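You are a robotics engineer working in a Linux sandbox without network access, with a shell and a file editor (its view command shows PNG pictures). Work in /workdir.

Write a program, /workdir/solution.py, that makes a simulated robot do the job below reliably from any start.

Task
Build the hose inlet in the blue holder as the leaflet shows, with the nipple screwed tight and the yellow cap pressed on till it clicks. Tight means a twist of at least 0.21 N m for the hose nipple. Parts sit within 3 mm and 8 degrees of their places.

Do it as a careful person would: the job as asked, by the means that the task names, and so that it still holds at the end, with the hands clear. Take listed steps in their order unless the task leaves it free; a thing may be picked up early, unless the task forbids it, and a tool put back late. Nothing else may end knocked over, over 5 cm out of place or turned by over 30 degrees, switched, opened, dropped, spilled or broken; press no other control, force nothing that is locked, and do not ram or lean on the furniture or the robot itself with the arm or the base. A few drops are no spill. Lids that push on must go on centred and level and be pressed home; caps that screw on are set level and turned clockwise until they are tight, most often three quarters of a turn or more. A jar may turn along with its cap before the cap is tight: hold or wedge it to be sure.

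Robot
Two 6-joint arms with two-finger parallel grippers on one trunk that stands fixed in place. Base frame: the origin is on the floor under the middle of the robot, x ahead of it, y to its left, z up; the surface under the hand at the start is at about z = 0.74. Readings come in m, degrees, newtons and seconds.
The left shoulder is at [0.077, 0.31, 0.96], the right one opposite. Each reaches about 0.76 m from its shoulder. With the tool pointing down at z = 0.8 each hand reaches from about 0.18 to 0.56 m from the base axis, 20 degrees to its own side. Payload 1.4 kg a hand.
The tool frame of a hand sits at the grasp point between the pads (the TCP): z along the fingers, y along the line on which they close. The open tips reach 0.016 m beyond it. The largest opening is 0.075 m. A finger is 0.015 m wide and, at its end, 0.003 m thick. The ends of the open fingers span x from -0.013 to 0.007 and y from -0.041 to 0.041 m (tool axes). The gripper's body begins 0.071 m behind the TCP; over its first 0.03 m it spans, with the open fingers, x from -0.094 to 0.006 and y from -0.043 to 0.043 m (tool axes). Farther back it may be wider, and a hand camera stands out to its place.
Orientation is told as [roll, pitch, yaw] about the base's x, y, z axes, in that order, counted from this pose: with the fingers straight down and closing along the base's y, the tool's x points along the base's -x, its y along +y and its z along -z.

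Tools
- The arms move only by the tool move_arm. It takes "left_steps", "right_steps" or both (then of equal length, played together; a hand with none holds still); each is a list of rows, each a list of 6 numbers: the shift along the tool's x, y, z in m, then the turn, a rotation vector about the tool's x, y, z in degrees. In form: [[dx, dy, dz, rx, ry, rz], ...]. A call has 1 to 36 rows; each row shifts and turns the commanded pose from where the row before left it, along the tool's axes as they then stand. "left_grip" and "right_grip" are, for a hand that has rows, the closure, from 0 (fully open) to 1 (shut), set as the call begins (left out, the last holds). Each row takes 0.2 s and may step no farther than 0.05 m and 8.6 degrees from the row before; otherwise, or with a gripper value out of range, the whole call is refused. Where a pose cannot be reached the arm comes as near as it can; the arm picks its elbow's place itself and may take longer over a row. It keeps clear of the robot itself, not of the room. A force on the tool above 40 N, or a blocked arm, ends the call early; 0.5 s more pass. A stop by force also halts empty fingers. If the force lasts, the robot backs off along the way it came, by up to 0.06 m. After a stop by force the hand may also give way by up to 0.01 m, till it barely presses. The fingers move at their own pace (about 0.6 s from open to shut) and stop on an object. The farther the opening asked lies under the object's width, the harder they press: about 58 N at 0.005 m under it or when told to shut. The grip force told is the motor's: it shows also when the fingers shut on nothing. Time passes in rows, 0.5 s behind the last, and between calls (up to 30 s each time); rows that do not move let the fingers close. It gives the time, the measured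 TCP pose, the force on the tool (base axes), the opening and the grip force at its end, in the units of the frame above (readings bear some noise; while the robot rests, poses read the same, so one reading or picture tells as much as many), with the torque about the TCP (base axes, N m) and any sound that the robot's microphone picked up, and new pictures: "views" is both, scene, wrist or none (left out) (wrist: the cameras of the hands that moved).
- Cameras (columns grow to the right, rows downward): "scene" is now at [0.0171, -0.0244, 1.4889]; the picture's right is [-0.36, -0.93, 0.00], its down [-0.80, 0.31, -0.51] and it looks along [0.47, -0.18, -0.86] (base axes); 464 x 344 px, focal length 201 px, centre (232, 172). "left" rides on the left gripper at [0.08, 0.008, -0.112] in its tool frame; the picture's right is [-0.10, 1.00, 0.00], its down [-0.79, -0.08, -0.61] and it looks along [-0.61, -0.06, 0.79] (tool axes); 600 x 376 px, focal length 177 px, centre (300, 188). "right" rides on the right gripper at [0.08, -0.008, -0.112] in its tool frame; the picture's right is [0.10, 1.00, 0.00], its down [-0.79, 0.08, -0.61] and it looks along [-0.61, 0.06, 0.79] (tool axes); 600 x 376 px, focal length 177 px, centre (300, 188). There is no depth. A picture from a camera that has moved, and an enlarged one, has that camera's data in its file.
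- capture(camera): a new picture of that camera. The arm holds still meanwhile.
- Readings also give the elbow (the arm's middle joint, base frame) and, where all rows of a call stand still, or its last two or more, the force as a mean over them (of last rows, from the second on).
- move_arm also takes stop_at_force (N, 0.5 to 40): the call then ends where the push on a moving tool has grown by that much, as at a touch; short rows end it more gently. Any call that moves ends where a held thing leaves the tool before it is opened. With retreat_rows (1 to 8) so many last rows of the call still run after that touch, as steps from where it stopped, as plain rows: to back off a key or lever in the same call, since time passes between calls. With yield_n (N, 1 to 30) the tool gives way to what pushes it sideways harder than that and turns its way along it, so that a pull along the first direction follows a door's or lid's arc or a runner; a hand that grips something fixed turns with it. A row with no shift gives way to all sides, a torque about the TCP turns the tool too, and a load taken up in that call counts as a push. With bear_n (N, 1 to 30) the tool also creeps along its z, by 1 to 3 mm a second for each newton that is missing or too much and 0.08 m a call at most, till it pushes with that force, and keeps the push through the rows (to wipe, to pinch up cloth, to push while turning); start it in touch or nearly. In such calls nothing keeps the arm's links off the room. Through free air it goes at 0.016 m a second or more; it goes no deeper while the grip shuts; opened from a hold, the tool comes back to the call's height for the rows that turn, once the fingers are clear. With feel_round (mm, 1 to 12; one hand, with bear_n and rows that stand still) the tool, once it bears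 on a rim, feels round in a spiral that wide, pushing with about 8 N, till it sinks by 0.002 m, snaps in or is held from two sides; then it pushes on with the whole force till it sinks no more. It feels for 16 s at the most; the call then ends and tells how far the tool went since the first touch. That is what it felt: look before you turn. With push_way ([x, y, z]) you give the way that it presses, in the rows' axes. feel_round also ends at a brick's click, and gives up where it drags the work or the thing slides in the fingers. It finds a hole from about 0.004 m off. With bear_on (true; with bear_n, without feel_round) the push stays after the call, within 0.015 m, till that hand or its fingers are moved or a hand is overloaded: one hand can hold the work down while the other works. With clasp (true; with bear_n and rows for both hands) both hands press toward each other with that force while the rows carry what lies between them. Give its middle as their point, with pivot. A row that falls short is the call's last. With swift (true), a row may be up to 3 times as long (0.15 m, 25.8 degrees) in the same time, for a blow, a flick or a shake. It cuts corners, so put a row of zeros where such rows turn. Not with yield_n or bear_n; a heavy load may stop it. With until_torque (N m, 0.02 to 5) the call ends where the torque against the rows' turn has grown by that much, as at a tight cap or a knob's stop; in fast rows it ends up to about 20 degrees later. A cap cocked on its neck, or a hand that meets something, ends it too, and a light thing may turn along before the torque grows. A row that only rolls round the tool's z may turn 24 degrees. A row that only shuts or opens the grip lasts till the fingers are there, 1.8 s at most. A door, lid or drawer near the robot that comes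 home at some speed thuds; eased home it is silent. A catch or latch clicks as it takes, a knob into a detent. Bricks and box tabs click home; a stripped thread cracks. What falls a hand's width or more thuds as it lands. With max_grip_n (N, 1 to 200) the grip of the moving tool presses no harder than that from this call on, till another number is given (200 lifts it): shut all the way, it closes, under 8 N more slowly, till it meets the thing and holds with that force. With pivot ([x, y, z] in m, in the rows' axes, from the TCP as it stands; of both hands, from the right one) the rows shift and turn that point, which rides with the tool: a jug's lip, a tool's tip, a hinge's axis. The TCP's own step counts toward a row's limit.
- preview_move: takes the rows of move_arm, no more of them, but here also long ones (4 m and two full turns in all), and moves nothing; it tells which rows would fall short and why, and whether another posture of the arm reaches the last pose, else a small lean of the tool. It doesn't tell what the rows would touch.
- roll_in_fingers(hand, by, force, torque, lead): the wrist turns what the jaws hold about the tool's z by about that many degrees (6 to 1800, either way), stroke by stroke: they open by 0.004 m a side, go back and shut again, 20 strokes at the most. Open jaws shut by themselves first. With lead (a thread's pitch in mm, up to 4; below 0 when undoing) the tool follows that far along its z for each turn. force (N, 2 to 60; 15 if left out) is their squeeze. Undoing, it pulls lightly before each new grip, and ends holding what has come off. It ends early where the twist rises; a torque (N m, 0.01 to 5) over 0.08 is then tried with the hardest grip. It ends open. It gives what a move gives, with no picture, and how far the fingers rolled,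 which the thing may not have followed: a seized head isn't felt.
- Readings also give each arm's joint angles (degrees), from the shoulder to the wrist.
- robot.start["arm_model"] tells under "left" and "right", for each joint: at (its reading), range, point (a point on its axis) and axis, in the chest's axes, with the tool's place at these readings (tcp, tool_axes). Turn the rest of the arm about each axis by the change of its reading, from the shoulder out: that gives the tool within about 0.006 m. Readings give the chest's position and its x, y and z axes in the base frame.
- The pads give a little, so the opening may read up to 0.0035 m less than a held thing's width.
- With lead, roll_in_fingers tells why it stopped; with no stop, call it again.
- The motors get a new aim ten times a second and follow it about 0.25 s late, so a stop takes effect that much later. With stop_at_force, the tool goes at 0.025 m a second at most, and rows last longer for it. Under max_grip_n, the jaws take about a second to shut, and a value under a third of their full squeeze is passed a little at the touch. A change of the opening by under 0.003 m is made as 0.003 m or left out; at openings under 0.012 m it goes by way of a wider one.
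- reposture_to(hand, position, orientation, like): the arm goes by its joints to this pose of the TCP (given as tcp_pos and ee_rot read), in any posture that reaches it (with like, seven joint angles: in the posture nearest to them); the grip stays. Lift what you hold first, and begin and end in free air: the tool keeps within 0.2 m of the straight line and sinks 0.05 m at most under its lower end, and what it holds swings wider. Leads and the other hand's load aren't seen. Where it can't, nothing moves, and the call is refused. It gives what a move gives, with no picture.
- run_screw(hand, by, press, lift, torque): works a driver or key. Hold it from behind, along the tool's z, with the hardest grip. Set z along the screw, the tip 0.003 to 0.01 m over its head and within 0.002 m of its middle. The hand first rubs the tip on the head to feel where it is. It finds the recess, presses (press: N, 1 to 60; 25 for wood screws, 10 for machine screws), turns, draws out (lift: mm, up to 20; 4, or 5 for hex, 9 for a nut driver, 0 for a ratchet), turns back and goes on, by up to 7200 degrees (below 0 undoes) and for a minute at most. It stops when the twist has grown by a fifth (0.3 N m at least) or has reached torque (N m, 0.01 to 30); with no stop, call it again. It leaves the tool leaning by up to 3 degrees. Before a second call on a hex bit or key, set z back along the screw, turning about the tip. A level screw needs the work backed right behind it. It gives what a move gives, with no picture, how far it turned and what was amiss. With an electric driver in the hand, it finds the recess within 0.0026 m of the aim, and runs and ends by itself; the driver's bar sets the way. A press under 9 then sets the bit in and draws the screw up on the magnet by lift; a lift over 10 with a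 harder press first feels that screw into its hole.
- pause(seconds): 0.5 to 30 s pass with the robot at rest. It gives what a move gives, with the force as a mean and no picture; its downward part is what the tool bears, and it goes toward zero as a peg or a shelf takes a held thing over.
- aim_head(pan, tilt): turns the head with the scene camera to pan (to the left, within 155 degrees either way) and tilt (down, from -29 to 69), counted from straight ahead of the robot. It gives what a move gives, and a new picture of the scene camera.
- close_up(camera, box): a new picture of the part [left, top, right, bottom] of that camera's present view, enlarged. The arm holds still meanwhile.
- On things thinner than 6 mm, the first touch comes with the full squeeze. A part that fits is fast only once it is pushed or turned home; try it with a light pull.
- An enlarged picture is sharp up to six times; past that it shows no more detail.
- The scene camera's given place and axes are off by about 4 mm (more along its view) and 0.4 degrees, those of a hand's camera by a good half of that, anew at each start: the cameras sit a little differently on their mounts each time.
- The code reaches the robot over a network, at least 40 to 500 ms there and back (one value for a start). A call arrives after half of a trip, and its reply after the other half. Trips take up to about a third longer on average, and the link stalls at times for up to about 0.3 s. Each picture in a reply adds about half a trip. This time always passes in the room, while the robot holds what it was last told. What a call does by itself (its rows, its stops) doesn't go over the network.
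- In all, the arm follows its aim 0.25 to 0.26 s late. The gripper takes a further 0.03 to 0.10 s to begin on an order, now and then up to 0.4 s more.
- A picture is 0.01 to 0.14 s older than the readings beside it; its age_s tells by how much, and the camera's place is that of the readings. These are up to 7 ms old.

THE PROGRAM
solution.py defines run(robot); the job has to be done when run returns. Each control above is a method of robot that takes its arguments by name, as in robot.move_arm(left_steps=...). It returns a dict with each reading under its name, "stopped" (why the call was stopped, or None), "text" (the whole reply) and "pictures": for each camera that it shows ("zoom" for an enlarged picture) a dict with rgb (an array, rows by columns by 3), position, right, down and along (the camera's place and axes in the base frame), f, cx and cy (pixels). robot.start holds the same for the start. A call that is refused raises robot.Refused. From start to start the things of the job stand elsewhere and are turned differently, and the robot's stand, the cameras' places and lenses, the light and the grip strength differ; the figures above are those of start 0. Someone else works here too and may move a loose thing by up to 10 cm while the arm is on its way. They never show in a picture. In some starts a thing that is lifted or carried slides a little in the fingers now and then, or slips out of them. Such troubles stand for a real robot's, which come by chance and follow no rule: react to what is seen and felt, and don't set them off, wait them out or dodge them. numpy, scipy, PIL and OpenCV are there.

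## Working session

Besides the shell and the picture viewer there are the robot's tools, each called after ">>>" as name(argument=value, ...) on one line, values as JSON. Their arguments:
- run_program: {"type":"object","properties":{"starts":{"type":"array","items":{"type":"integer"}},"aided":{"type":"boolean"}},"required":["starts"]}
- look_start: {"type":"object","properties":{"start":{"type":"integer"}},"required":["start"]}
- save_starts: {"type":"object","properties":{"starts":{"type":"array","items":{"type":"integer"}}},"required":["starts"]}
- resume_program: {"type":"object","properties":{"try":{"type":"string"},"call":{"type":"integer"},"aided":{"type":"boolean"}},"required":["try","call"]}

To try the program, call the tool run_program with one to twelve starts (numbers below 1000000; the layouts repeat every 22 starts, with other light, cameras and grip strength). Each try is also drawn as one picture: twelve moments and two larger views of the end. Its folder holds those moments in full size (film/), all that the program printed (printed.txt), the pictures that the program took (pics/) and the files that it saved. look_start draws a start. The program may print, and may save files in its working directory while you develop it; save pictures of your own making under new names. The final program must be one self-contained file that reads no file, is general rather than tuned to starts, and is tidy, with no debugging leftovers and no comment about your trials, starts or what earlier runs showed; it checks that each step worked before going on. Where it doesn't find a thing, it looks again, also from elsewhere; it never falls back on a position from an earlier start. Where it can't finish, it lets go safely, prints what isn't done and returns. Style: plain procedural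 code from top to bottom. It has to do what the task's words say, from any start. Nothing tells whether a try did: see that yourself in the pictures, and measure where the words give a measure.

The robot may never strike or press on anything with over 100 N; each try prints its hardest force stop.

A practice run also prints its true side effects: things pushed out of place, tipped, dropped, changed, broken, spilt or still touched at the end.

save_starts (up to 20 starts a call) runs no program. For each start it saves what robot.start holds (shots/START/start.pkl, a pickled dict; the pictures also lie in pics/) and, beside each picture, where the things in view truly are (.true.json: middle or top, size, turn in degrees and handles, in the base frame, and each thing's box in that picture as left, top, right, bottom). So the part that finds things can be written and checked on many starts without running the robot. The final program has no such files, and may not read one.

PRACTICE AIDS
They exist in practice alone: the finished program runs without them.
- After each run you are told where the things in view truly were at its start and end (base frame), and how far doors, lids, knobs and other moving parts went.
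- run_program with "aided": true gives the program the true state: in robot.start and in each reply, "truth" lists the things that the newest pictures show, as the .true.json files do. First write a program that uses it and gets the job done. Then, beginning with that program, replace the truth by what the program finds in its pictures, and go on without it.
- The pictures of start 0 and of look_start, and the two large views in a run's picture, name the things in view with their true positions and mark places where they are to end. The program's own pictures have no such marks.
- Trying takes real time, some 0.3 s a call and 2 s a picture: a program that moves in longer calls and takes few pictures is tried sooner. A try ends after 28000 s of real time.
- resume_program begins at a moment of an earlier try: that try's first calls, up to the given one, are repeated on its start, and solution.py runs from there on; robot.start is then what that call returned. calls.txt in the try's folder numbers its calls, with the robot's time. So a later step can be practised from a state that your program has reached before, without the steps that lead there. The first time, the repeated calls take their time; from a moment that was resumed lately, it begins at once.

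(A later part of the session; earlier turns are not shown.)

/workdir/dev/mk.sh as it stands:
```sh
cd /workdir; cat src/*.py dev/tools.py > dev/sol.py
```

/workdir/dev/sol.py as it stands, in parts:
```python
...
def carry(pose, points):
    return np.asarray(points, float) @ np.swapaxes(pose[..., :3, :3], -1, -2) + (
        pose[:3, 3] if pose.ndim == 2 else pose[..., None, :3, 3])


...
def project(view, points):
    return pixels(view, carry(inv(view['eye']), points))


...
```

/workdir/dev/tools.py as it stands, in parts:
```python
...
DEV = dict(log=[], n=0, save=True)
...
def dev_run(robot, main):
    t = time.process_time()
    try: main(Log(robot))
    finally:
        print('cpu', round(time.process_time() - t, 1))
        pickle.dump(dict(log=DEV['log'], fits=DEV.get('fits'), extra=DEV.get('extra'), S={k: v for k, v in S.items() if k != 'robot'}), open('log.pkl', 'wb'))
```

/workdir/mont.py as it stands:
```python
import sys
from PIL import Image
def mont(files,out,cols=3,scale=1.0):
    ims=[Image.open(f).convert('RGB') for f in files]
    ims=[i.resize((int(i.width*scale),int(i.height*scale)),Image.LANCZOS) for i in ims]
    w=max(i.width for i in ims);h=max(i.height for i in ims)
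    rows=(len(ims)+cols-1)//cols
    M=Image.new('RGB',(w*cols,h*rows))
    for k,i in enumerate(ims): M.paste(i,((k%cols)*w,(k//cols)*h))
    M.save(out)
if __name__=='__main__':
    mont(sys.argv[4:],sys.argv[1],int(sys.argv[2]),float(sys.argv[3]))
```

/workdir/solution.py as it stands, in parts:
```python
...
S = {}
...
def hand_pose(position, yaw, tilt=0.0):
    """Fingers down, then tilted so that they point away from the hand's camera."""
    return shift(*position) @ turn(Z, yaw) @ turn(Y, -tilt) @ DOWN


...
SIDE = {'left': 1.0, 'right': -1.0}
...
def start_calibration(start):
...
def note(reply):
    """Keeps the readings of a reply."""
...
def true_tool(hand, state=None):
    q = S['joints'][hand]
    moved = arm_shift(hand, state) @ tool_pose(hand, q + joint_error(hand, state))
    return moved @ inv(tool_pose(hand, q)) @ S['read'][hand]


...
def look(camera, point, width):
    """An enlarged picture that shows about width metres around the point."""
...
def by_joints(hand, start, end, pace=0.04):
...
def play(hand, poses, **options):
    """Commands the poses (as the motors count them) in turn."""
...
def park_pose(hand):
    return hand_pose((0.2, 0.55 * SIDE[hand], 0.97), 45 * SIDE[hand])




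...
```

```bash
cd /workdir; head -36 runs/010_start0/printed.txt
```

```text
arrive err [ 0.5  2.4  3.2  0.2 -0.3 -0.2] aim [0. 0. 0.] [29.8 49.2 68.1 42.3 90.   0. ] [-2.7, -1.8, 1.3]
still1 err [ 0.7  1.6  3.4  0.2 -0.3 -0.3] aim [0. 0. 0.] [29.7 49.1 68.1 42.3 90.   0. ] [-0.5, -0.9, 0.5]
still1 err [ 0.7  1.6  3.4  0.2 -0.3 -0.3] aim [0. 0. 0.] [29.7 49.1 68.1 42.3 90.   0. ] [-0.6, 0.2, 0.2]
still1 err [ 0.7  1.6  3.4  0.2 -0.3 -0.3] aim [0. 0. 0.] [29.7 49.1 68.1 42.3 90.   0. ] [-1.5, -0.6, 0.0]
still3 err [ 0.7  1.6  3.3  0.2 -0.3 -0.3] aim [0. 0. 0.] [29.7 49.1 68.1 42.3 90.   0. ] [-0.4, 1.2, 0.7]
still3 err [ 0.7  1.6  3.3  0.2 -0.3 -0.3] aim [0. 0. 0.] [29.7 49.1 68.1 42.3 90.   0. ] [0.0, 0.3, 0.4]
still6 err [ 0.7  1.5  3.3  0.2 -0.3 -0.3] aim [0. 0. 0.] [29.7 49.1 68.1 42.3 90.   0. ] [0.4, -0.7, 0.6]
step err [ 0.9  1.8  2.7  0.2 -0.4 -0.2] aim [ 0.  0. -1.] [29.7 49.1 68.3 42.1 90.   0. ] [-0.2, -0.1, 0.4]
step err [ 0.7  1.5  1.1  0.2 -0.4 -0.3] aim [ 0.  0. -2.] [29.7 49.2 68.6 41.8 90.   0. ] [0.1, -0.2, 0.6]
step err [ 0.8  1.8  0.7  0.2 -0.4 -0.3] aim [ 0.  0. -3.] [29.7 49.2 68.6 41.7 90.   0. ] [-0.9, -0.3, 0.4]
step err [ 0.9  1.6  0.8  0.2 -0.4 -0.3] aim [ 0.  0. -2.] [29.7 49.2 68.5 41.7 90.   0. ] [0.1, 0.5, -0.4]
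step err [ 0.9  1.6  0.7  0.2 -0.4 -0.3] aim [ 0.  0. -1.] [29.7 49.2 68.5 41.7 90.   0. ] [-1.5, -0.8, -0.7]
step err [ 0.3  1.6  0.9  0.2 -0.3 -0.2] aim [0. 0. 0.] [29.7 49.2 68.5 41.9 90.   0. ] [-0.7, 0.5, -0.5]
step err [ 0.   1.5  0.9  0.1 -0.3 -0.2] aim [0. 0. 1.] [29.8 49.2 68.5 42.  90.   0. ] [-0.6, -0.2, 0.7]
step err [ 0.7  1.3  1.9  0.1 -0.3 -0.3] aim [1. 0. 1.] [29.7 49.3 68.2 42.2 90.   0. ] [-1.3, -0.4, 0.3]
step err [ 0.7  1.3  1.9  0.1 -0.3 -0.3] aim [2. 0. 1.] [29.7 49.3 68.2 42.2 90.   0. ] [-1.0, -0.5, -0.5]
step err [ 2.3  2.1  2.5  0.2 -0.3 -0.3] aim [3. 0. 1.] [29.7 49.6 67.5 42.5 90.   0. ] [-0.6, 0.0, -0.4]
step err [ 2.3  2.1  2.5  0.2 -0.3 -0.3] aim [2. 0. 1.] [29.7 49.6 67.5 42.5 90.   0. ] [-1.0, -0.2, 0.0]
step err [ 1.2  1.8  1.1  0.1 -0.2 -0.3] aim [1. 0. 1.] [29.7 49.6 67.8 42.4 90.   0. ] [-0.2, 0.2, 0.2]
step err [-0.3  1.2 -0.3  0.  -0.  -0.2] aim [0. 0. 1.] [29.7 49.5 68.2 42.3 90.  -0.1] [0.5, -0.2, 0.7]
step err [-0.3  1.2 -0.2  0.  -0.  -0.2] aim [0. 1. 1.] [29.7 49.5 68.2 42.3 90.  -0.1] [0.2, 0.3, -1.5]
step err [-0.6  1.7 -0.2 -0.   0.  -0.1] aim [0. 2. 1.] [29.8 49.5 68.1 42.3 90.   0. ] [-0.5, -0.4, 0.2]
step err [-0.4  1.3 -0.1  0.  -0.  -0.2] aim [0. 1. 1.] [29.8 49.5 68.1 42.3 90.  -0.1] [-1.0, 0.2, -1.2]
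step err [ 0.   0.6 -0.2  0.  -0.  -0.2] aim [0. 0. 1.] [29.7 49.5 68.1 42.3 90.  -0.1] [0.6, 0.8, -0.1]
arrive 1 1 err [ 0.3  1.2  3.5  0.2 -0.3 -0.2] aim [0. 0. 0.] [29.7 49.1 68.2 42.4 90.  -0.1] [1.7, 0.6, -0.3]
   fix err [-0.3  0.7 -1.  -0.1  0.2  0.3] aim [-0.3 -1.2 -3.5] [29.7 49.7 68.  42.5 89.8 -0.6] [2.1, 1.8, -0.5]
   fix err [ 0.2 -0.8 -2.1 -0.   0.2  0. ] aim [ 0.  -1.9 -2.5] [29.5 49.7 68.4 42.1 89.8 -0.5] [5.9, 3.2, -0.9]
   fix err [-0.3 -0.2 -1.7 -0.2  0.3  0. ] aim [-0.2 -1.1 -0.4] [29.6 49.8 68.1 42.5 89.8 -0.4] [-0.4, -1.0, -0.7]
   fix err [-0.4 -0.2 -1.7  0.   0.   0. ] aim [ 0.1 -0.9  1.3] [29.6 49.3 68.9 41.7 89.8 -0.4] [-0.4, -0.8, -0.5]
   fix err [ 0.  -1.  -0.8  0.   0.   0. ] aim [ 0.5 -0.7  3. ] [29.5 49.3 68.6 42.1 89.8 -0.4] [-2.9, -1.3, -1.0]
   fix err [-0.4  0.2 -0.5  0.  -0.   0.1] aim [0.5 0.3 3.8] [29.6 49.3 68.6 42.  89.8 -0.4] [-0.3, 0.7, -0.3]
arrive 1 3 err [ 1.3  0.6  3.1  0.1 -0.2 -0. ] aim [0. 0. 0.] [29.6 49.3 67.8 42.7 89.8 -0.4] [2.7, 1.3, 0.3]
   fix err [-1.3 -0.2 -1.7  0.   0.   0. ] aim [-1.3 -0.6 -3.1] [29.6 49.3 69.  41.7 89.8 -0.4] [0.5, -0.1, 0.5]
   fix err [ 0.4  0.4  0.7  0.1 -0.1  0. ] aim [ 0.  -0.4 -1.4] [29.6 49.3 68.3 42.2 89.8 -0.4] [-1.6, -0.2, -0.5]
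   fix err [ 0.5  0.3  0.7  0.1 -0.2 -0. ] aim [-0.4 -0.8 -2.1] [29.6 49.3 68.4 42.1 89.8 -0.4] [-0.1, 0.3, 0.7]
   fix err [-0.9 -0.7 -0.1 -0.2  0.3 -0. ] aim [-0.9 -1.1 -2.8] [29.6 49.4 68.3 42.5 89.8 -0.4] [-0.3, 0.1, 0.4]
```

```bash
cd /workdir; cat > dev/exp2.py <<'E'
SOLIDS={}
def main(robot):
    S.update(robot=robot,held={},things={},built={},lens=dict(robot.start['pictures']))
    start_calibration(robot.start)
    play('left',by_joints('left',S['aim']['left'],hand_pose((0.36,0.25,0.86),0,0)))
    play('right',by_joints('right',S['aim']['right'],hand_pose((0.36,-0.1,0.95),85,50)))
    for yaw in (0,-90,90):
        play('left',by_joints('left',S['aim']['left'],hand_pose((0.36,0.25,0.86),yaw,0))+[hand_pose((0.36,0.25,0.86),yaw,0)]*2)
        v=look('right',np.array([0.36,0.25,0.98]),0.34)
        DEV.setdefault('extra',[]).append((v,true_tool('left')))
def run(robot): dev_run(robot,main)
E
cat src/*.py dev/tools.py dev/exp2.py > solution.py
```

```text
(no output)
```

>>> run_program(starts=[0], aided=true)

```text
start 0: the program ran to its end; ended at 17 s after 8 calls; force stops 0; side effects: none; picture: runs/011_start0/film.png
truly, at the start (base frame, m): inlet elbow middle [0.29, -0.135, 0.761], turned 155.0 degrees; mesh strainer middle [0.514, -0.152, 0.747], turned 26.0 degrees; fibre gasket middle [0.456, 0.179, 0.761], turned -129.0 degrees; hose nipple middle [0.426, -0.035, 0.753], turned 34.0 degrees; dust cap middle [0.523, 0.05, 0.75], turned -175.0 degrees; inlet parts board middle [0.456, 0.179, 0.751], turned -129.0 degrees
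truly, at the end (base frame, m): inlet elbow middle [0.29, -0.135, 0.761], turned 155.0 degrees; mesh strainer middle [0.514, -0.152, 0.747], turned 26.0 degrees; hose nipple middle [0.426, -0.035, 0.753], turned 34.0 degrees; dust cap middle [0.523, 0.05, 0.75], turned -175.0 degrees; inlet parts board middle [0.456, 0.179, 0.751], turned -129.0 degrees
cpu 0.1
```

```bash
cd /workdir; sh dev/mk.sh; cat > /tmp/a.py <<'E'
import sys,glob; sys.path.insert(0,'dev')
from sol import *
L=pickle.load(open(sorted(glob.glob('runs/*/log.pkl'))[-1],'rb'))
for i,(v,T) in enumerate(L['extra']):
    img=cv2.resize(v['rgb'],None,fx=2,fy=2,interpolation=cv2.INTER_CUBIC); img=(255*(img/255.)**0.6).astype(np.uint8)
    for a in range(-120,141,20):
        for z in range(-260,21,20):
            p=[a,0,z] if i==0 else [0,a,z]
            u,w=project(v,carry(T,np.array(p)/1000))*2
            cv2.circle(img,(int(u),int(w)),3 if a%100==0 and z%100==0 else 1,(255,0,0),-1)
    cv2.imwrite(f'/tmp/h{i}.png',img[:,300:900,::-1])
E
python3 /tmp/a.py; python3 mont.py /tmp/m1.png 3 1 /tmp/h[012].png
```

```text
(no output)
```

View /tmp/m1.png

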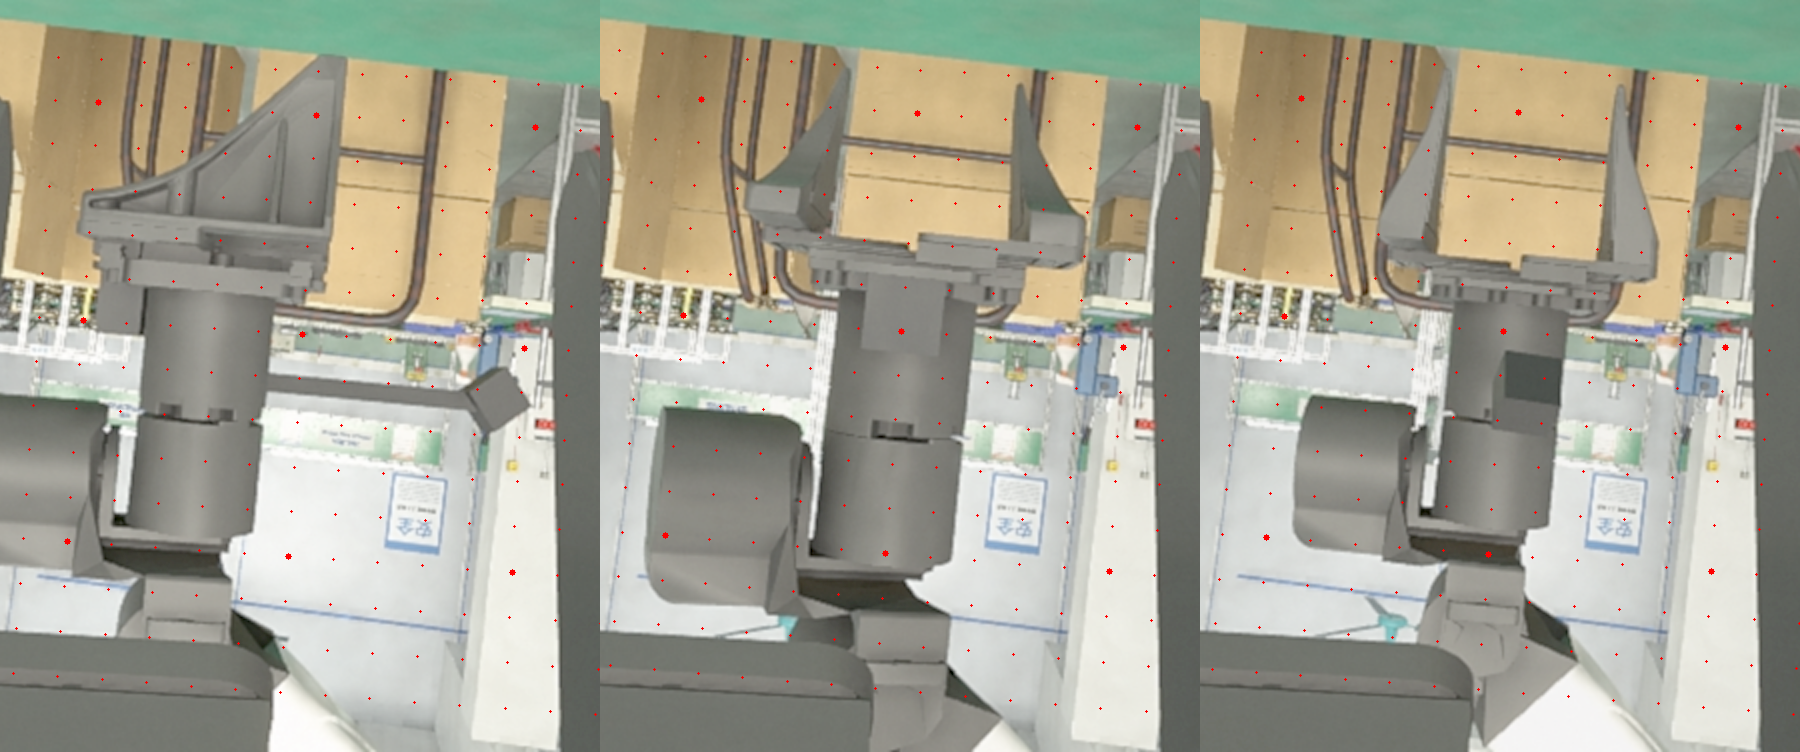

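```bash
cd /workdir; cat > /tmp/a.py <<'E'
import pickle,glob,json
for s in range(20):
    T={}
    for f in glob.glob(f'shots/{s}/pics/*.true.json'):
        j=json.load(open(f)); j=j if isinstance(j,list) else j.get('things',j)
        for t in j: T[t['name']]=t
    print(s,{k:v for k,v in T.get('leaflet',{}).items() if k not in('name','box')})
for n,t in T.items(): print(t)
E
python3 /tmp/a.py; ls runs/005_start3/pics | head -40
```

```text
0 {}
1 {}
2 {}
3 {}
4 {}
5 {}
6 {'centre': [0.695, -0.082, 0.873], 'size': [0.42, 0.193, 0.265], 'yaw': -91.0, 'tilt': 0, 'foot_top_z': [0.74, 1.005]}
7 {'centre': [0.695, -0.146, 0.873], 'size': [0.42, 0.193, 0.265], 'yaw': -94.0, 'tilt': 0, 'foot_top_z': [0.74, 1.005]}
8 {}
9 {}
10 {}
11 {}
12 {}
13 {'centre': [0.71, -0.134, 0.873], 'size': [0.42, 0.193, 0.265], 'yaw': -100.0, 'tilt': 0, 'foot_top_z': [0.74, 1.005]}
14 {}
15 {'centre': [0.725, 0.011, 0.873], 'size': [0.42, 0.193, 0.265], 'yaw': -78.0, 'tilt': 0, 'foot_top_z': [0.74, 1.005]}
16 {}
17 {}
18 {}
19 {}
{'name': 'inlet elbow', 'centre': [0.545, -0.437, 0.761], 'size': [0.051, 0.026, 0.042], 'yaw': 146.0, 'tilt': 0, 'foot_top_z': [0.74, 0.782], 'box': [20, 239, 47, 259]}
{'name': 'mesh strainer', 'centre': [0.402, 0.012, 0.747], 'size': [0.018, 0.017, 0.014], 'yaw': 90.0, 'tilt': 0, 'foot_top_z': [0.74, 0.754], 'box': [130, 189, 141, 197]}
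{'name': 'hose nipple', 'centre': [0.386, 0.109, 0.753], 'size': [0.03, 0.026, 0.052], 'yaw': -106.0, 'tilt': 90, 'foot_top_z': [0.74, 0.766], 'box': [163, 173, 178, 195]}
{'name': 'dust cap', 'centre': [0.545, -0.134, 0.75], 'size': [0.02, 0.019, 0.021], 'yaw': -175.0, 'tilt': 0, 'foot_top_z': [0.74, 0.761], 'box': [118, 232, 131, 242]}
000_left.json
000_left.png
000_right.json
000_right.png
000_scene.json
000_scene.png
002_scene.json
002_scene.png
003_zoom.json
003_zoom.png
004_zoom.json
004_zoom.png
005_zoom.json
005_zoom.png
006_zoom.json
006_zoom.png
007_zoom.json
007_zoom.png
008_zoom.json
008_zoom.png
```

```bash
cd /workdir; python3 mont.py /tmp/m1.png 2 2 runs/009_start{0,2,4,9}/pics/003_scene.png
```

```text
Traceback (most recent call last):
  File "/workdir/mont.py", line 12, in <module>
    mont(sys.argv[4:],sys.argv[1],int(sys.argv[2]),float(sys.argv[3]))
    ~~~~^^^^^^^^^^^^^^^^^^^^^^^^^^^^^^^^^^^^^^^^^^^^^^^^^^^^^^^^^^^^^^
  File "/workdir/mont.py", line 4, in mont
    ims=[Image.open(f).convert('RGB') for f in files]
         ~~~~~~~~~~^^^
FileNotFoundError: [Errno 2] No such file or directory: 'runs/009_start4/pics/003_scene.png'
```

View /tmp/m1.png

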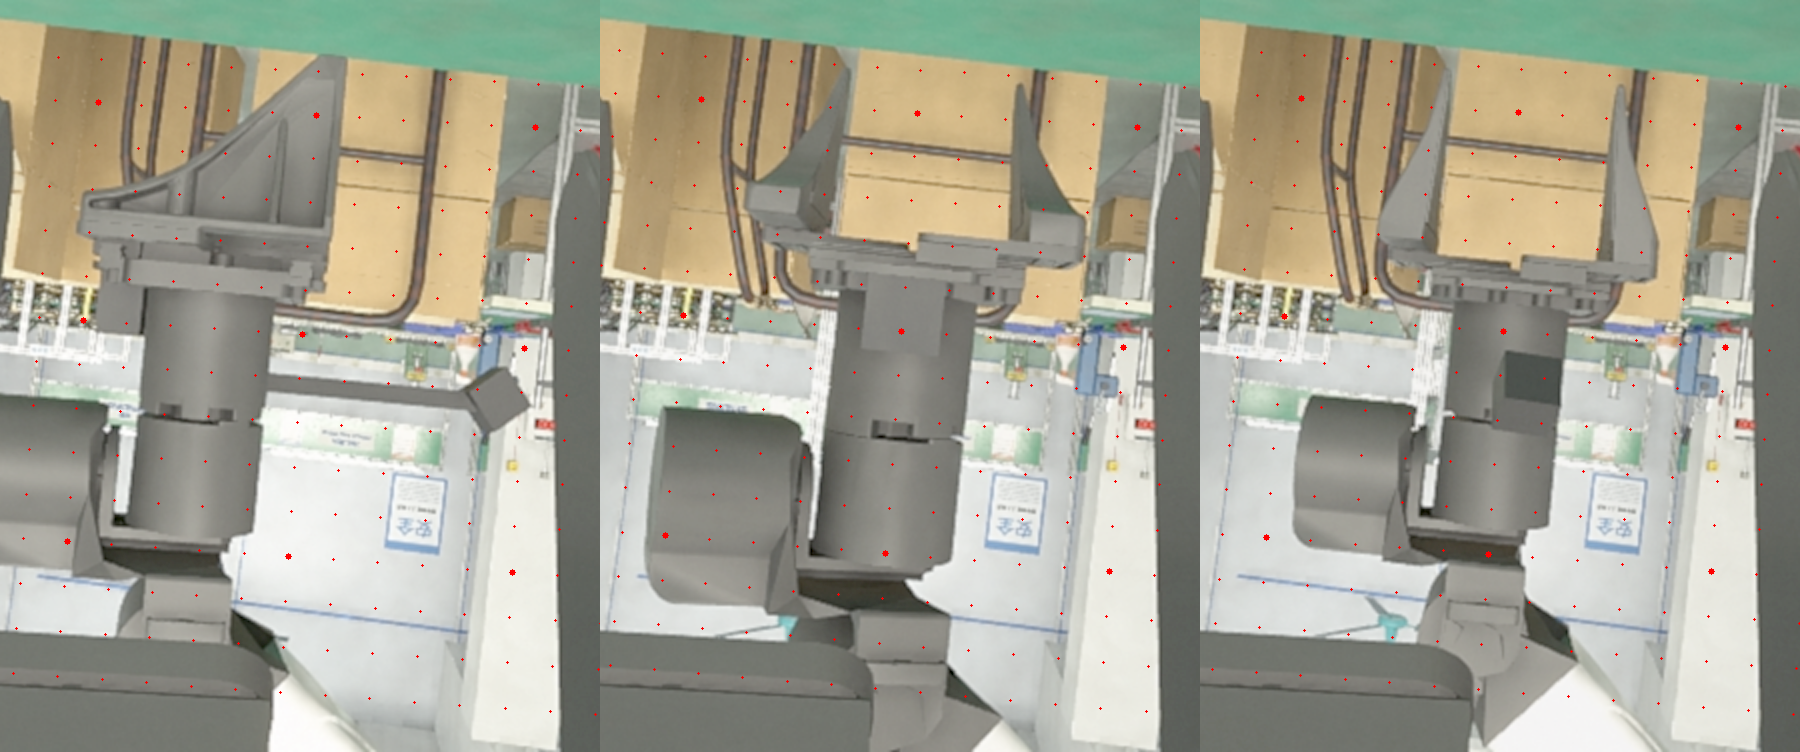

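```bash
cd /workdir; cat > dev/exp3.py <<'E'
SOLIDS={}
def main(robot):
    S.update(robot=robot,held={},things={},built={},lens=dict(robot.start['pictures']))
    start_calibration(robot.start)
    for h in SIDE: play(h,by_joints(h,S['aim'][h],park_pose(h)))
    r=note(robot.aim_head(pan=-3,tilt=58)); pic=r['pictures']['scene']
    tiles=[]
    for u in range(5):
        for v in range(3):
            box=[40+77*u,84+57*v,40+77*u+77,84+57*v+57]
            tiles.append((box,robot.close_up(camera='scene',box=box)['pictures']['zoom']))
    DEV['extra']=dict(pic=pic,tiles=tiles,truth=r['truth'],start={k:v for k,v in robot.start.items()},reply={k:v for k,v in r.items()})
def run(robot): dev_run(robot,main)
E
cat src/*.py dev/tools.py dev/exp3.py > solution.py
```

```text
(no output)
```

>>> run_program(starts=[0,1,2,3,4,5,6,7,8,9], aided=true)

```text
start 0: the program ran to its end; ended at 8 s after 18 calls; force stops 0; side effects: none; picture: runs/012_start0/film.png
truly, at the start (base frame, m): inlet elbow middle [0.29, -0.135, 0.761], turned 155.0 degrees; mesh strainer middle [0.514, -0.152, 0.747], turned 26.0 degrees; fibre gasket middle [0.456, 0.179, 0.761], turned -129.0 degrees; hose nipple middle [0.426, -0.035, 0.753], turned 34.0 degrees; dust cap middle [0.523, 0.05, 0.75], turned -175.0 degrees; inlet parts board middle [0.456, 0.179, 0.751], turned -129.0 degrees
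truly, at the end (base frame, m): inlet elbow middle [0.29, -0.135, 0.761], turned 155.0 degrees; mesh strainer middle [0.514, -0.152, 0.747], turned 26.0 degrees; hose nipple middle [0.426, -0.035, 0.753], turned 34.0 degrees; dust cap middle [0.523, 0.05, 0.75], turned -175.0 degrees
cpu 0.1

start 1: the program ran to its end; ended at 18 s after 18 calls; force stops 0; side effects: none; picture: runs/012_start1/film.png
truly, at the start (base frame, m): inlet elbow middle [0.436, -0.133, 0.761], turned 6.0 degrees; fibre gasket middle [0.453, 0.225, 0.761], turned -93.0 degrees; hose nipple middle [0.592, 0.094, 0.753], turned 118.0 degrees; dust cap middle [0.329, 0.039, 0.75], turned -76.0 degrees; inlet parts board middle [0.453, 0.225, 0.751], turned -93.0 degrees
truly, at the end (base frame, m): inlet elbow middle [0.436, -0.133, 0.761], turned 6.0 degrees; fibre gasket middle [0.453, 0.225, 0.761], turned -93.0 degrees; hose nipple middle [0.592, 0.094, 0.753], turned 118.0 degrees; dust cap middle [0.329, 0.039, 0.75], turned -76.0 degrees
cpu 0.2

start 2: the program ran to its end; ended at 9 s after 18 calls; force stops 0; side effects: none; picture: runs/012_start2/film.png
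truly, at the start (base frame, m): inlet elbow middle [0.512, -0.115, 0.761], turned 78.0 degrees; mesh strainer middle [0.571, -0.092, 0.747], turned 23.0 degrees; fibre gasket middle [0.354, 0.09, 0.761], turned -91.0 degrees; hose nipple middle [0.574, 0.178, 0.753], turned 48.0 degrees; dust cap middle [0.6, -0.017, 0.75], turned -152.0 degrees; inlet parts board middle [0.354, 0.09, 0.751], turned -91.0 degrees
truly, at the end (base frame, m): inlet elbow middle [0.512, -0.115, 0.761], turned 78.0 degrees; mesh strainer middle [0.571, -0.092, 0.747], turned 23.0 degrees; fibre gasket middle [0.354, 0.09, 0.761], turned -91.0 degrees; hose nipple middle [0.574, 0.178, 0.753], turned 48.0 degrees
cpu 0.1

start 3: the program ran to its end; ended at 7 s after 18 calls; force stops 0; side effects: none; picture: runs/012_start3/film.png
truly, at the start (base frame, m): inlet elbow middle [0.666, -0.138, 0.761], turned -6.0 degrees; mesh strainer middle [0.461, -0.112, 0.747], turned -88.0 degrees; fibre gasket middle [0.435, 0.068, 0.761], turned -124.0 degrees; hose nipple middle [0.498, 0.104, 0.756], turned -151.0 degrees; dust cap middle [0.497, -0.227, 0.75], turned -169.0 degrees; inlet parts board middle [0.434, 0.068, 0.751], turned -124.0 degrees
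truly, at the end (base frame, m): inlet elbow middle [0.666, -0.138, 0.761], turned -6.0 degrees; mesh strainer middle [0.461, -0.112, 0.747], turned -88.0 degrees; fibre gasket middle [0.435, 0.068, 0.761], turned -124.0 degrees; hose nipple middle [0.498, 0.104, 0.756], turned -151.0 degrees; dust cap middle [0.497, -0.227, 0.75], turned -169.0 degrees
cpu 0.1

start 4: the program ran to its end; ended at 14 s after 18 calls; force stops 0; side effects: none; picture: runs/012_start4/film.png
truly, at the start (base frame, m): inlet elbow middle [0.516, -0.06, 0.761], turned -27.0 degrees; mesh strainer middle [0.591, 0.021, 0.747], turned 20.0 degrees; fibre gasket middle [0.531, 0.283, 0.761], turned -62.0 degrees; hose nipple middle [0.587, 0.089, 0.753], turned 131.0 degrees; dust cap middle [0.529, 0.101, 0.75], turned 164.0 degrees; inlet parts board middle [0.531, 0.283, 0.751], turned -62.0 degrees
truly, at the end (base frame, m): inlet elbow middle [0.516, -0.06, 0.761], turned -27.0 degrees; mesh strainer middle [0.591, 0.021, 0.747], turned 20.0 degrees; hose nipple middle [0.587, 0.089, 0.753], turned 131.0 degrees; dust cap middle [0.529, 0.101, 0.75], turned 164.0 degrees
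cpu 0.2

start 5: the program ran to its end; ended at 12 s after 18 calls; force stops 0; side effects: none; picture: runs/012_start5/film.png
truly, at the start (base frame, m): inlet elbow middle [0.59, -0.183, 0.761], turned -70.0 degrees; mesh strainer middle [0.487, 0.106, 0.747], turned -26.0 degrees; fibre gasket middle [0.45, 0.22, 0.761], turned -128.0 degrees; hose nipple middle [0.596, -0.06, 0.753], turned -25.0 degrees; dust cap middle [0.47, -0.248, 0.75], turned -108.0 degrees; inlet parts board middle [0.45, 0.22, 0.751], turned -128.0 degrees
truly, at the end (base frame, m): inlet elbow middle [0.59, -0.183, 0.761], turned -70.0 degrees; mesh strainer middle [0.487, 0.106, 0.747], turned -26.0 degrees; fibre gasket middle [0.45, 0.22, 0.761], turned -128.0 degrees; hose nipple middle [0.596, -0.06, 0.753], turned -25.0 degrees; dust cap middle [0.47, -0.248, 0.75], turned -108.0 degrees
cpu 0.1

start 6: the program ran to its end; ended at 13 s after 18 calls; force stops 0; side effects: none; picture: runs/012_start6/film.png
truly, at the start (base frame, m): inlet elbow middle [0.637, -0.389, 0.761], turned 169.0 degrees; mesh strainer middle [0.503, -0.161, 0.747], turned -162.0 degrees; fibre gasket middle [0.488, 0.174, 0.761], turned -100.0 degrees; hose nipple middle [0.377, 0.125, 0.753], turned 109.0 degrees; dust cap middle [0.344, -0.131, 0.75], turned 37.0 degrees; inlet parts board middle [0.488, 0.174, 0.751], turned -100.0 degrees; leaflet middle [0.695, -0.082, 0.873], turned -91.0 degrees
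truly, at the end (base frame, m): inlet elbow middle [0.637, -0.389, 0.761], turned 169.0 degrees; mesh strainer middle [0.503, -0.161, 0.747], turned -162.0 degrees; fibre gasket middle [0.488, 0.174, 0.761], turned -100.0 degrees; hose nipple middle [0.377, 0.125, 0.753], turned 109.0 degrees; dust cap middle [0.344, -0.131, 0.75], turned 37.0 degrees
cpu 0.2

start 7: the program ran to its end; ended at 11 s after 18 calls; force stops 0; side effects: none; picture: runs/012_start7/film.png
truly, at the start (base frame, m): inlet elbow middle [0.418, -0.336, 0.761], turned -27.0 degrees; mesh strainer middle [0.334, 0.023, 0.747], turned -176.0 degrees; hose nipple middle [0.613, 0.143, 0.753], turned -175.0 degrees; dust cap middle [0.497, -0.269, 0.75], turned 65.0 degrees; leaflet middle [0.695, -0.146, 0.873], turned -94.0 degrees; inlet parts board middle [0.527, 0.132, 0.751], turned -88.0 degrees
truly, at the end (base frame, m): inlet elbow middle [0.418, -0.336, 0.761], turned -27.0 degrees; mesh strainer middle [0.334, 0.023, 0.747], turned -176.0 degrees; hose nipple middle [0.613, 0.143, 0.753], turned -175.0 degrees; dust cap middle [0.497, -0.269, 0.75], turned 65.0 degrees
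cpu 0.1

start 8: the program ran to its end; ended at 10 s after 18 calls; force stops 0; side effects: none; picture: runs/012_start8/film.png
truly, at the start (base frame, m): inlet elbow middle [0.594, -0.101, 0.761], turned -180.0 degrees; mesh strainer middle [0.394, -0.131, 0.747], turned 85.0 degrees; fibre gasket middle [0.488, 0.128, 0.761], turned -122.0 degrees; hose nipple middle [0.64, -0.013, 0.753], turned -121.0 degrees; dust cap middle [0.529, -0.203, 0.75], turned 31.0 degrees; inlet parts board middle [0.488, 0.128, 0.751], turned -122.0 degrees
truly, at the end (base frame, m): inlet elbow middle [0.594, -0.101, 0.761], turned -180.0 degrees; mesh strainer middle [0.394, -0.131, 0.747], turned 85.0 degrees; fibre gasket middle [0.488, 0.128, 0.761], turned -122.0 degrees; hose nipple middle [0.64, -0.013, 0.753], turned -121.0 degrees; dust cap middle [0.529, -0.203, 0.75], turned 31.0 degrees
cpu 0.1

start 9: the program ran to its end; ended at 9 s after 18 calls; force stops 0; side effects: none; picture: runs/012_start9/film.png
truly, at the start (base frame, m): inlet elbow middle [0.552, -0.409, 0.761], turned 50.0 degrees; mesh strainer middle [0.538, 0.152, 0.747], turned -3.0 degrees; fibre gasket middle [0.389, 0.064, 0.761], turned -91.0 degrees; hose nipple middle [0.442, 0.108, 0.753], turned -128.0 degrees; dust cap middle [0.481, -0.151, 0.75], turned 121.0 degrees; inlet parts board middle [0.389, 0.064, 0.751], turned -91.0 degrees
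truly, at the end (base frame, m): inlet elbow middle [0.552, -0.409, 0.761], turned 50.0 degrees; mesh strainer middle [0.538, 0.152, 0.747], turned -3.0 degrees; fibre gasket middle [0.389, 0.064, 0.761], turned -91.0 degrees; hose nipple middle [0.442, 0.108, 0.753], turned -128.0 degrees; dust cap middle [0.481, -0.151, 0.75], turned 121.0 degrees
cpu 0.1
```

>>> run_program(starts=[10,11,12,13,14,15,16,17,18,19], aided=true)

```text
start 10: the program ran to its end; ended at 10 s after 18 calls; force stops 0; side effects: none; picture: runs/013_start10/film.png
truly, at the start (base frame, m): inlet elbow middle [0.514, -0.085, 0.761], turned -87.0 degrees; mesh strainer middle [0.328, 0.061, 0.747], turned -40.0 degrees; fibre gasket middle [0.375, -0.057, 0.761], turned -117.0 degrees; hose nipple middle [0.582, -0.024, 0.753], turned -10.0 degrees; dust cap middle [0.492, -0.385, 0.75], turned -72.0 degrees; inlet parts board middle [0.375, -0.057, 0.751], turned -117.0 degrees
truly, at the end (base frame, m): inlet elbow middle [0.514, -0.085, 0.761], turned -87.0 degrees; mesh strainer middle [0.328, 0.061, 0.747], turned -40.0 degrees; hose nipple middle [0.582, -0.024, 0.753], turned -10.0 degrees; dust cap middle [0.492, -0.385, 0.75], turned -72.0 degrees
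cpu 0.1

start 11: the program ran to its end; ended at 9 s after 18 calls; force stops 0; side effects: none; picture: runs/013_start11/film.png
truly, at the start (base frame, m): inlet elbow middle [0.655, -0.065, 0.761], turned 28.0 degrees; mesh strainer middle [0.396, -0.119, 0.747], turned -55.0 degrees; fibre gasket middle [0.397, 0.0, 0.761], turned -122.0 degrees; hose nipple middle [0.451, 0.184, 0.753], turned -21.0 degrees; dust cap middle [0.444, -0.211, 0.75], turned -29.0 degrees; inlet parts board middle [0.397, 0.0, 0.751], turned -122.0 degrees
truly, at the end (base frame, m): inlet elbow middle [0.655, -0.065, 0.761], turned 28.0 degrees; mesh strainer middle [0.396, -0.119, 0.747], turned -55.0 degrees; fibre gasket middle [0.397, 0.0, 0.761], turned -122.0 degrees; hose nipple middle [0.451, 0.184, 0.753], turned -21.0 degrees; dust cap middle [0.444, -0.211, 0.75], turned -29.0 degrees
cpu 0.1

start 12: the program ran to its end; ended at 10 s after 18 calls; force stops 0; side effects: none; picture: runs/013_start12/film.png
truly, at the start (base frame, m): inlet elbow middle [0.312, -0.205, 0.761], turned -32.0 degrees; mesh strainer middle [0.563, -0.055, 0.747], turned 0.0 degrees; fibre gasket middle [0.348, 0.035, 0.761], turned -68.0 degrees; hose nipple middle [0.38, -0.161, 0.753], turned 14.0 degrees; dust cap middle [0.392, -0.391, 0.75], turned -19.0 degrees; inlet parts board middle [0.348, 0.035, 0.751], turned -68.0 degrees
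truly, at the end (base frame, m): inlet elbow middle [0.312, -0.205, 0.761], turned -32.0 degrees; mesh strainer middle [0.563, -0.055, 0.747], turned 0.0 degrees; fibre gasket middle [0.348, 0.035, 0.761], turned -68.0 degrees; hose nipple middle [0.38, -0.161, 0.753], turned 14.0 degrees; dust cap middle [0.392, -0.391, 0.75], turned -19.0 degrees
cpu 0.1

start 13: the program ran to its end; ended at 16 s after 18 calls; force stops 0; side effects: none; picture: runs/013_start13/film.png
truly, at the start (base frame, m): inlet elbow middle [0.368, -0.126, 0.761], turned -156.0 degrees; mesh strainer middle [0.362, -0.068, 0.747], turned -89.0 degrees; fibre gasket middle [0.494, 0.149, 0.761], turned -58.0 degrees; hose nipple middle [0.379, 0.046, 0.753], turned -153.0 degrees; dust cap middle [0.395, -0.212, 0.75], turned 171.0 degrees; inlet parts board middle [0.494, 0.149, 0.751], turned -58.0 degrees; leaflet middle [0.71, -0.134, 0.873], turned -100.0 degrees
truly, at the end (base frame, m): inlet elbow middle [0.368, -0.126, 0.761], turned -156.0 degrees; mesh strainer middle [0.362, -0.068, 0.747], turned -89.0 degrees; hose nipple middle [0.379, 0.046, 0.753], turned -153.0 degrees; dust cap middle [0.395, -0.212, 0.75], turned 171.0 degrees
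cpu 0.1

start 14: the program ran to its end; ended at 11 s after 18 calls; force stops 0; side effects: none; picture: runs/013_start14/film.png
truly, at the start (base frame, m): inlet elbow middle [0.47, -0.274, 0.761], turned -81.0 degrees; mesh strainer middle [0.302, 0.078, 0.747], turned 68.0 degrees; fibre gasket middle [0.37, 0.231, 0.761], turned -102.0 degrees; hose nipple middle [0.34, 0.329, 0.752], turned -130.0 degrees; dust cap middle [0.334, -0.088, 0.75], turned 31.0 degrees; inlet parts board middle [0.37, 0.231, 0.751], turned -102.0 degrees
truly, at the end (base frame, m): inlet elbow middle [0.47, -0.274, 0.761], turned -81.0 degrees; mesh strainer middle [0.302, 0.078, 0.747], turned 68.0 degrees; fibre gasket middle [0.37, 0.231, 0.761], turned -102.0 degrees; hose nipple middle [0.34, 0.329, 0.752], turned -130.0 degrees; dust cap middle [0.334, -0.088, 0.75], turned 31.0 degrees; inlet parts board middle [0.37, 0.231, 0.751], turned -102.0 degrees
cpu 0.1

start 15: the program ran to its end; ended at 18 s after 18 calls; force stops 0; side effects: none; picture: runs/013_start15/film.png
truly, at the start (base frame, m): inlet elbow middle [0.4, -0.145, 0.761], turned -104.0 degrees; mesh strainer middle [0.55, -0.044, 0.747], turned -58.0 degrees; fibre gasket middle [0.337, 0.251, 0.761], turned -106.0 degrees; hose nipple middle [0.501, 0.036, 0.754], turned -94.0 degrees; dust cap middle [0.458, -0.214, 0.75], turned -129.0 degrees; inlet parts board middle [0.337, 0.251, 0.751], turned -106.0 degrees; leaflet middle [0.725, 0.011, 0.873], turned -78.0 degrees
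truly, at the end (base frame, m): inlet elbow middle [0.4, -0.145, 0.761], turned -104.0 degrees; fibre gasket middle [0.337, 0.251, 0.761], turned -106.0 degrees; hose nipple middle [0.501, 0.036, 0.754], turned -94.0 degrees; dust cap middle [0.458, -0.214, 0.75], turned -129.0 degrees; inlet parts board middle [0.337, 0.251, 0.751], turned -106.0 degrees
cpu 0.1

start 16: the program ran to its end; ended at 15 s after 18 calls; force stops 0; side effects: none; picture: runs/013_start16/film.png
truly, at the start (base frame, m): inlet elbow middle [0.443, -0.268, 0.761], turned -36.0 degrees; mesh strainer middle [0.603, 0.02, 0.747], turned -67.0 degrees; fibre gasket middle [0.437, 0.074, 0.761], turned -72.0 degrees; hose nipple middle [0.525, -0.102, 0.753], turned -39.0 degrees; dust cap middle [0.415, -0.375, 0.75], turned -7.0 degrees; inlet parts board middle [0.437, 0.074, 0.751], turned -72.0 degrees
truly, at the end (base frame, m): inlet elbow middle [0.443, -0.268, 0.761], turned -36.0 degrees; hose nipple middle [0.525, -0.102, 0.753], turned -39.0 degrees; dust cap middle [0.415, -0.375, 0.75], turned -7.0 degrees
cpu 0.1

start 17: the program ran to its end; ended at 12 s after 18 calls; force stops 0; side effects: none; picture: runs/013_start17/film.png
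truly, at the start (base frame, m): inlet elbow middle [0.366, -0.215, 0.761], turned 25.0 degrees; hose nipple middle [0.441, -0.138, 0.753], turned -16.0 degrees; dust cap middle [0.549, -0.331, 0.75], turned 155.0 degrees; inlet parts board middle [0.551, 0.022, 0.751], turned -81.0 degrees
truly, at the end (base frame, m): inlet elbow middle [0.366, -0.215, 0.761], turned 25.0 degrees; hose nipple middle [0.441, -0.138, 0.753], turned -16.0 degrees; dust cap middle [0.549, -0.331, 0.75], turned 155.0 degrees
cpu 0.1

start 18: the program ran to its end; ended at 11 s after 18 calls; force stops 0; side effects: none; picture: runs/013_start18/film.png
truly, at the start (base frame, m): inlet elbow middle [0.446, -0.076, 0.761], turned 88.0 degrees; mesh strainer middle [0.503, -0.164, 0.747], turned -69.0 degrees; fibre gasket middle [0.449, 0.07, 0.761], turned -81.0 degrees; hose nipple middle [0.675, -0.01, 0.753], turned 2.0 degrees; dust cap middle [0.546, -0.341, 0.75], turned -118.0 degrees; inlet parts board middle [0.449, 0.07, 0.751], turned -81.0 degrees
truly, at the end (base frame, m): inlet elbow middle [0.446, -0.076, 0.761], turned 88.0 degrees; mesh strainer middle [0.503, -0.164, 0.747], turned -69.0 degrees; fibre gasket middle [0.449, 0.07, 0.761], turned -81.0 degrees; hose nipple middle [0.675, -0.01, 0.753], turned 2.0 degrees; dust cap middle [0.546, -0.341, 0.75], turned -118.0 degrees
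cpu 0.1

start 19: the program ran to its end; ended at 8 s after 18 calls; force stops 0; side effects: none; picture: runs/013_start19/film.png
truly, at the start (base frame, m): inlet elbow middle [0.545, -0.437, 0.761], turned 146.0 degrees; mesh strainer middle [0.402, 0.012, 0.747], turned 90.0 degrees; hose nipple middle [0.386, 0.109, 0.753], turned -106.0 degrees; dust cap middle [0.545, -0.134, 0.75], turned -175.0 degrees
truly, at the end (base frame, m): inlet elbow middle [0.545, -0.437, 0.761], turned 146.0 degrees; mesh strainer middle [0.402, 0.012, 0.747], turned 90.0 degrees; hose nipple middle [0.386, 0.109, 0.753], turned -106.0 degrees; dust cap middle [0.545, -0.134, 0.75], turned -175.0 degrees
cpu 0.1
```

```bash
cd /workdir; mkdir -p dev/mosaic; cat > dev/mkmosaic.py <<'E'
import pickle,glob,numpy as np,cv2,json
for s in range(20):
    d=f'runs/01{2 if s<10 else 3}_start{s}'
    E=pickle.load(open(d+'/log.pkl','rb'))['extra']; pic=E['pic']
    M=cv2.resize(pic['rgb'],None,fx=6,fy=6,interpolation=cv2.INTER_CUBIC)
    for box,t in E['tiles']:
        k=6*pic['f']/t['f']
        A=np.array([[k,0,6*pic['cx']-k*t['cx']+(k-1)/2],[0,k,6*pic['cy']-k*t['cy']+(k-1)/2]])
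        W=cv2.warpAffine(t['rgb'],A,M.shape[1::-1],flags=cv2.INTER_CUBIC,borderMode=cv2.BORDER_REPLICATE)
        x0,y0,x1,y1=np.array(box)*6
        M[y0:y1,x0:x1]=W[y0:y1,x0:x1]
    T={t['name']:t for t in E['truth']}
    pickle.dump(dict(M=M,pic=pic,truth=T,start=E['start'],reply=E['reply']),open(f'dev/mosaic/{s}.pkl','wb'))
    cv2.imwrite(f'/tmp/mo{s:02d}.png',M[400:1600,400:2500,::-1])
    print(s,sorted(set(['inlet elbow','mesh strainer','fibre gasket','hose nipple','dust cap','inlet parts board','leaflet'])-set(T)),T.get('leaflet',{}).get('centre'),T.get('leaflet',{}).get('yaw'),T.get('leaflet',{}).get('size'),T['inlet parts board']['size'])
E
python3 dev/mkmosaic.py; python3 mont.py /tmp/m1.png 3 0.3 /tmp/mo0[1-9].png /tmp/mo1[0-9].png
```

```text
Traceback (most recent call last):
  File "/workdir/dev/mkmosaic.py", line 15, in <module>
    print(s,sorted(set(['inlet elbow','mesh strainer','fibre gasket','hose nipple','dust cap','inlet parts board','leaflet'])-set(T)),T.get('leaflet',{}).get('centre'),T.get('leaflet',{}).get('yaw'),T.get('leaflet',{}).get('size'),T['inlet parts board']['size'])
                                                                                                                                                                                                                                       ~^^^^^^^^^^^^^^^^^^^^^
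KeyError: 'inlet parts board'
Traceback (most recent call last):
  File "/workdir/mont.py", line 12, in <module>
    mont(sys.argv[4:],sys.argv[1],int(sys.argv[2]),float(sys.argv[3]))
    ~~~~^^^^^^^^^^^^^^^^^^^^^^^^^^^^^^^^^^^^^^^^^^^^^^^^^^^^^^^^^^^^^^
  File "/workdir/mont.py", line 4, in mont
    ims=[Image.open(f).convert('RGB') for f in files]
         ~~~~~~~~~~^^^
FileNotFoundError: [Errno 2] No such file or directory: '/tmp/mo0[1-9].png'
```

View /tmp/m1.png

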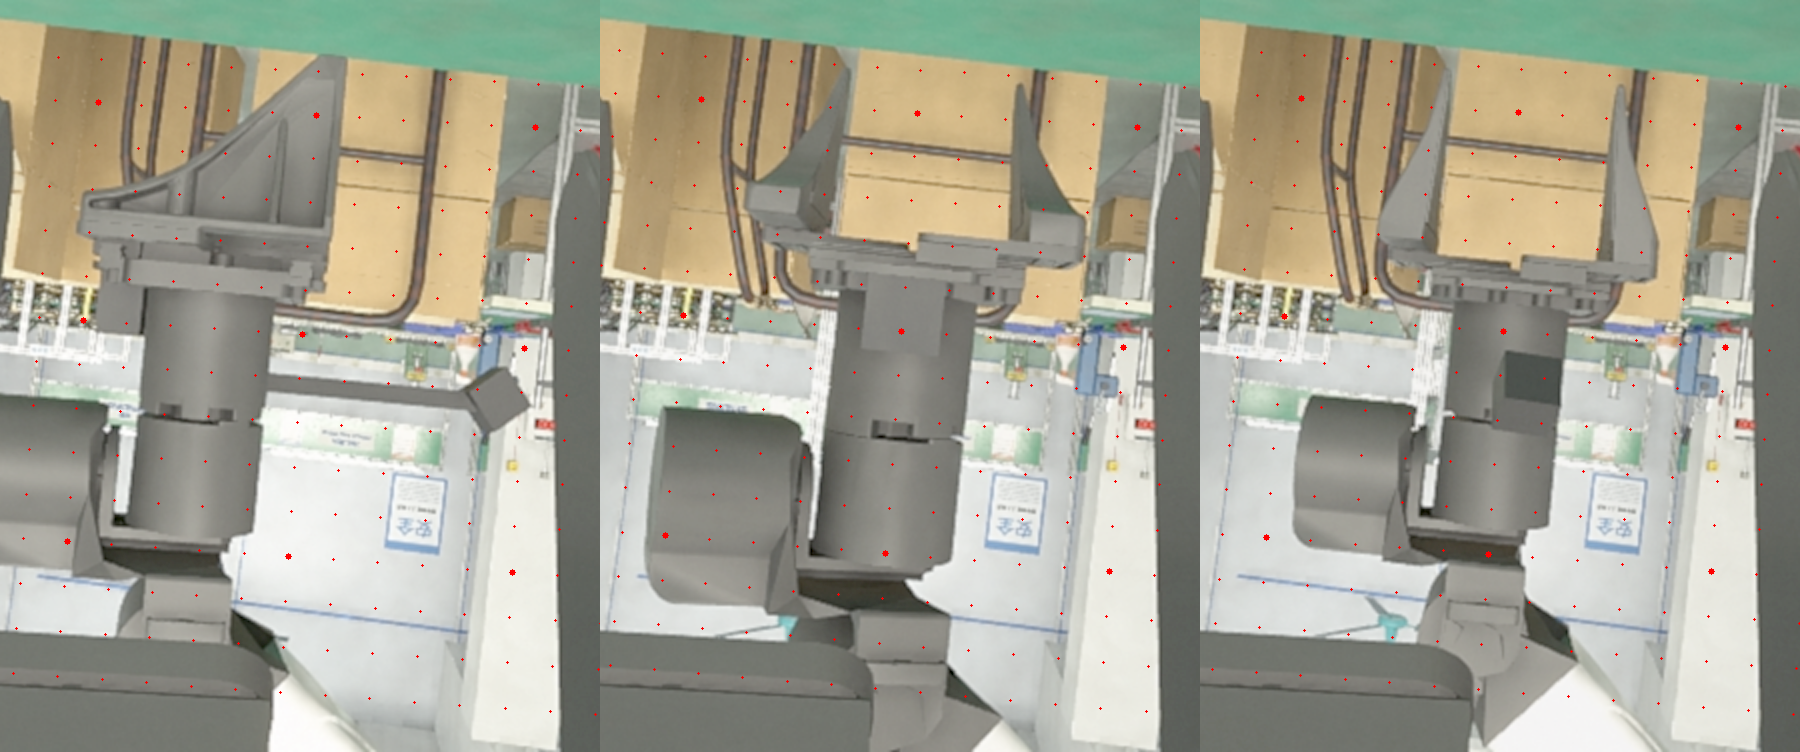

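```bash
cd /workdir; rm /tmp/m1.png; python3 - <<'E'
s=open('dev/mkmosaic.py').read()
s=s.replace("T={t['name']:t for t in E['truth']}","T={t['name']:t for _,_,r in [(0,0,E['start'])]+pickle.load(open(d+'/log.pkl','rb'))['log'] for t in r.get('truth',[])}")
s=s.replace(",T['inlet parts board']['size'])",")")
open('dev/mkmosaic.py','w').write(s)
E
python3 dev/mkmosaic.py; python3 mont.py /tmp/m1.png 3 0.3 /tmp/mo0[1-9].png /tmp/mo1[0-9].png
```

```text
0 ['leaflet'] None None None
1 ['leaflet'] None None None
2 ['leaflet'] None None None
3 ['leaflet'] None None None
4 ['leaflet'] None None None
5 ['leaflet'] None None None
6 [] [0.695, -0.082, 0.873] -91.0 [0.42, 0.193, 0.265]
7 [] [0.695, -0.146, 0.873] -94.0 [0.42, 0.193, 0.265]
8 ['leaflet'] None None None
9 ['leaflet'] None None None
10 ['leaflet'] None None None
11 ['leaflet'] None None None
12 ['leaflet'] None None None
13 [] [0.71, -0.134, 0.873] -100.0 [0.42, 0.193, 0.265]
14 ['leaflet'] None None None
15 [] [0.725, 0.011, 0.873] -78.0 [0.42, 0.193, 0.265]
16 ['leaflet'] None None None
17 ['leaflet'] None None None
18 ['leaflet'] None None None
19 ['inlet parts board', 'leaflet'] None None None
```

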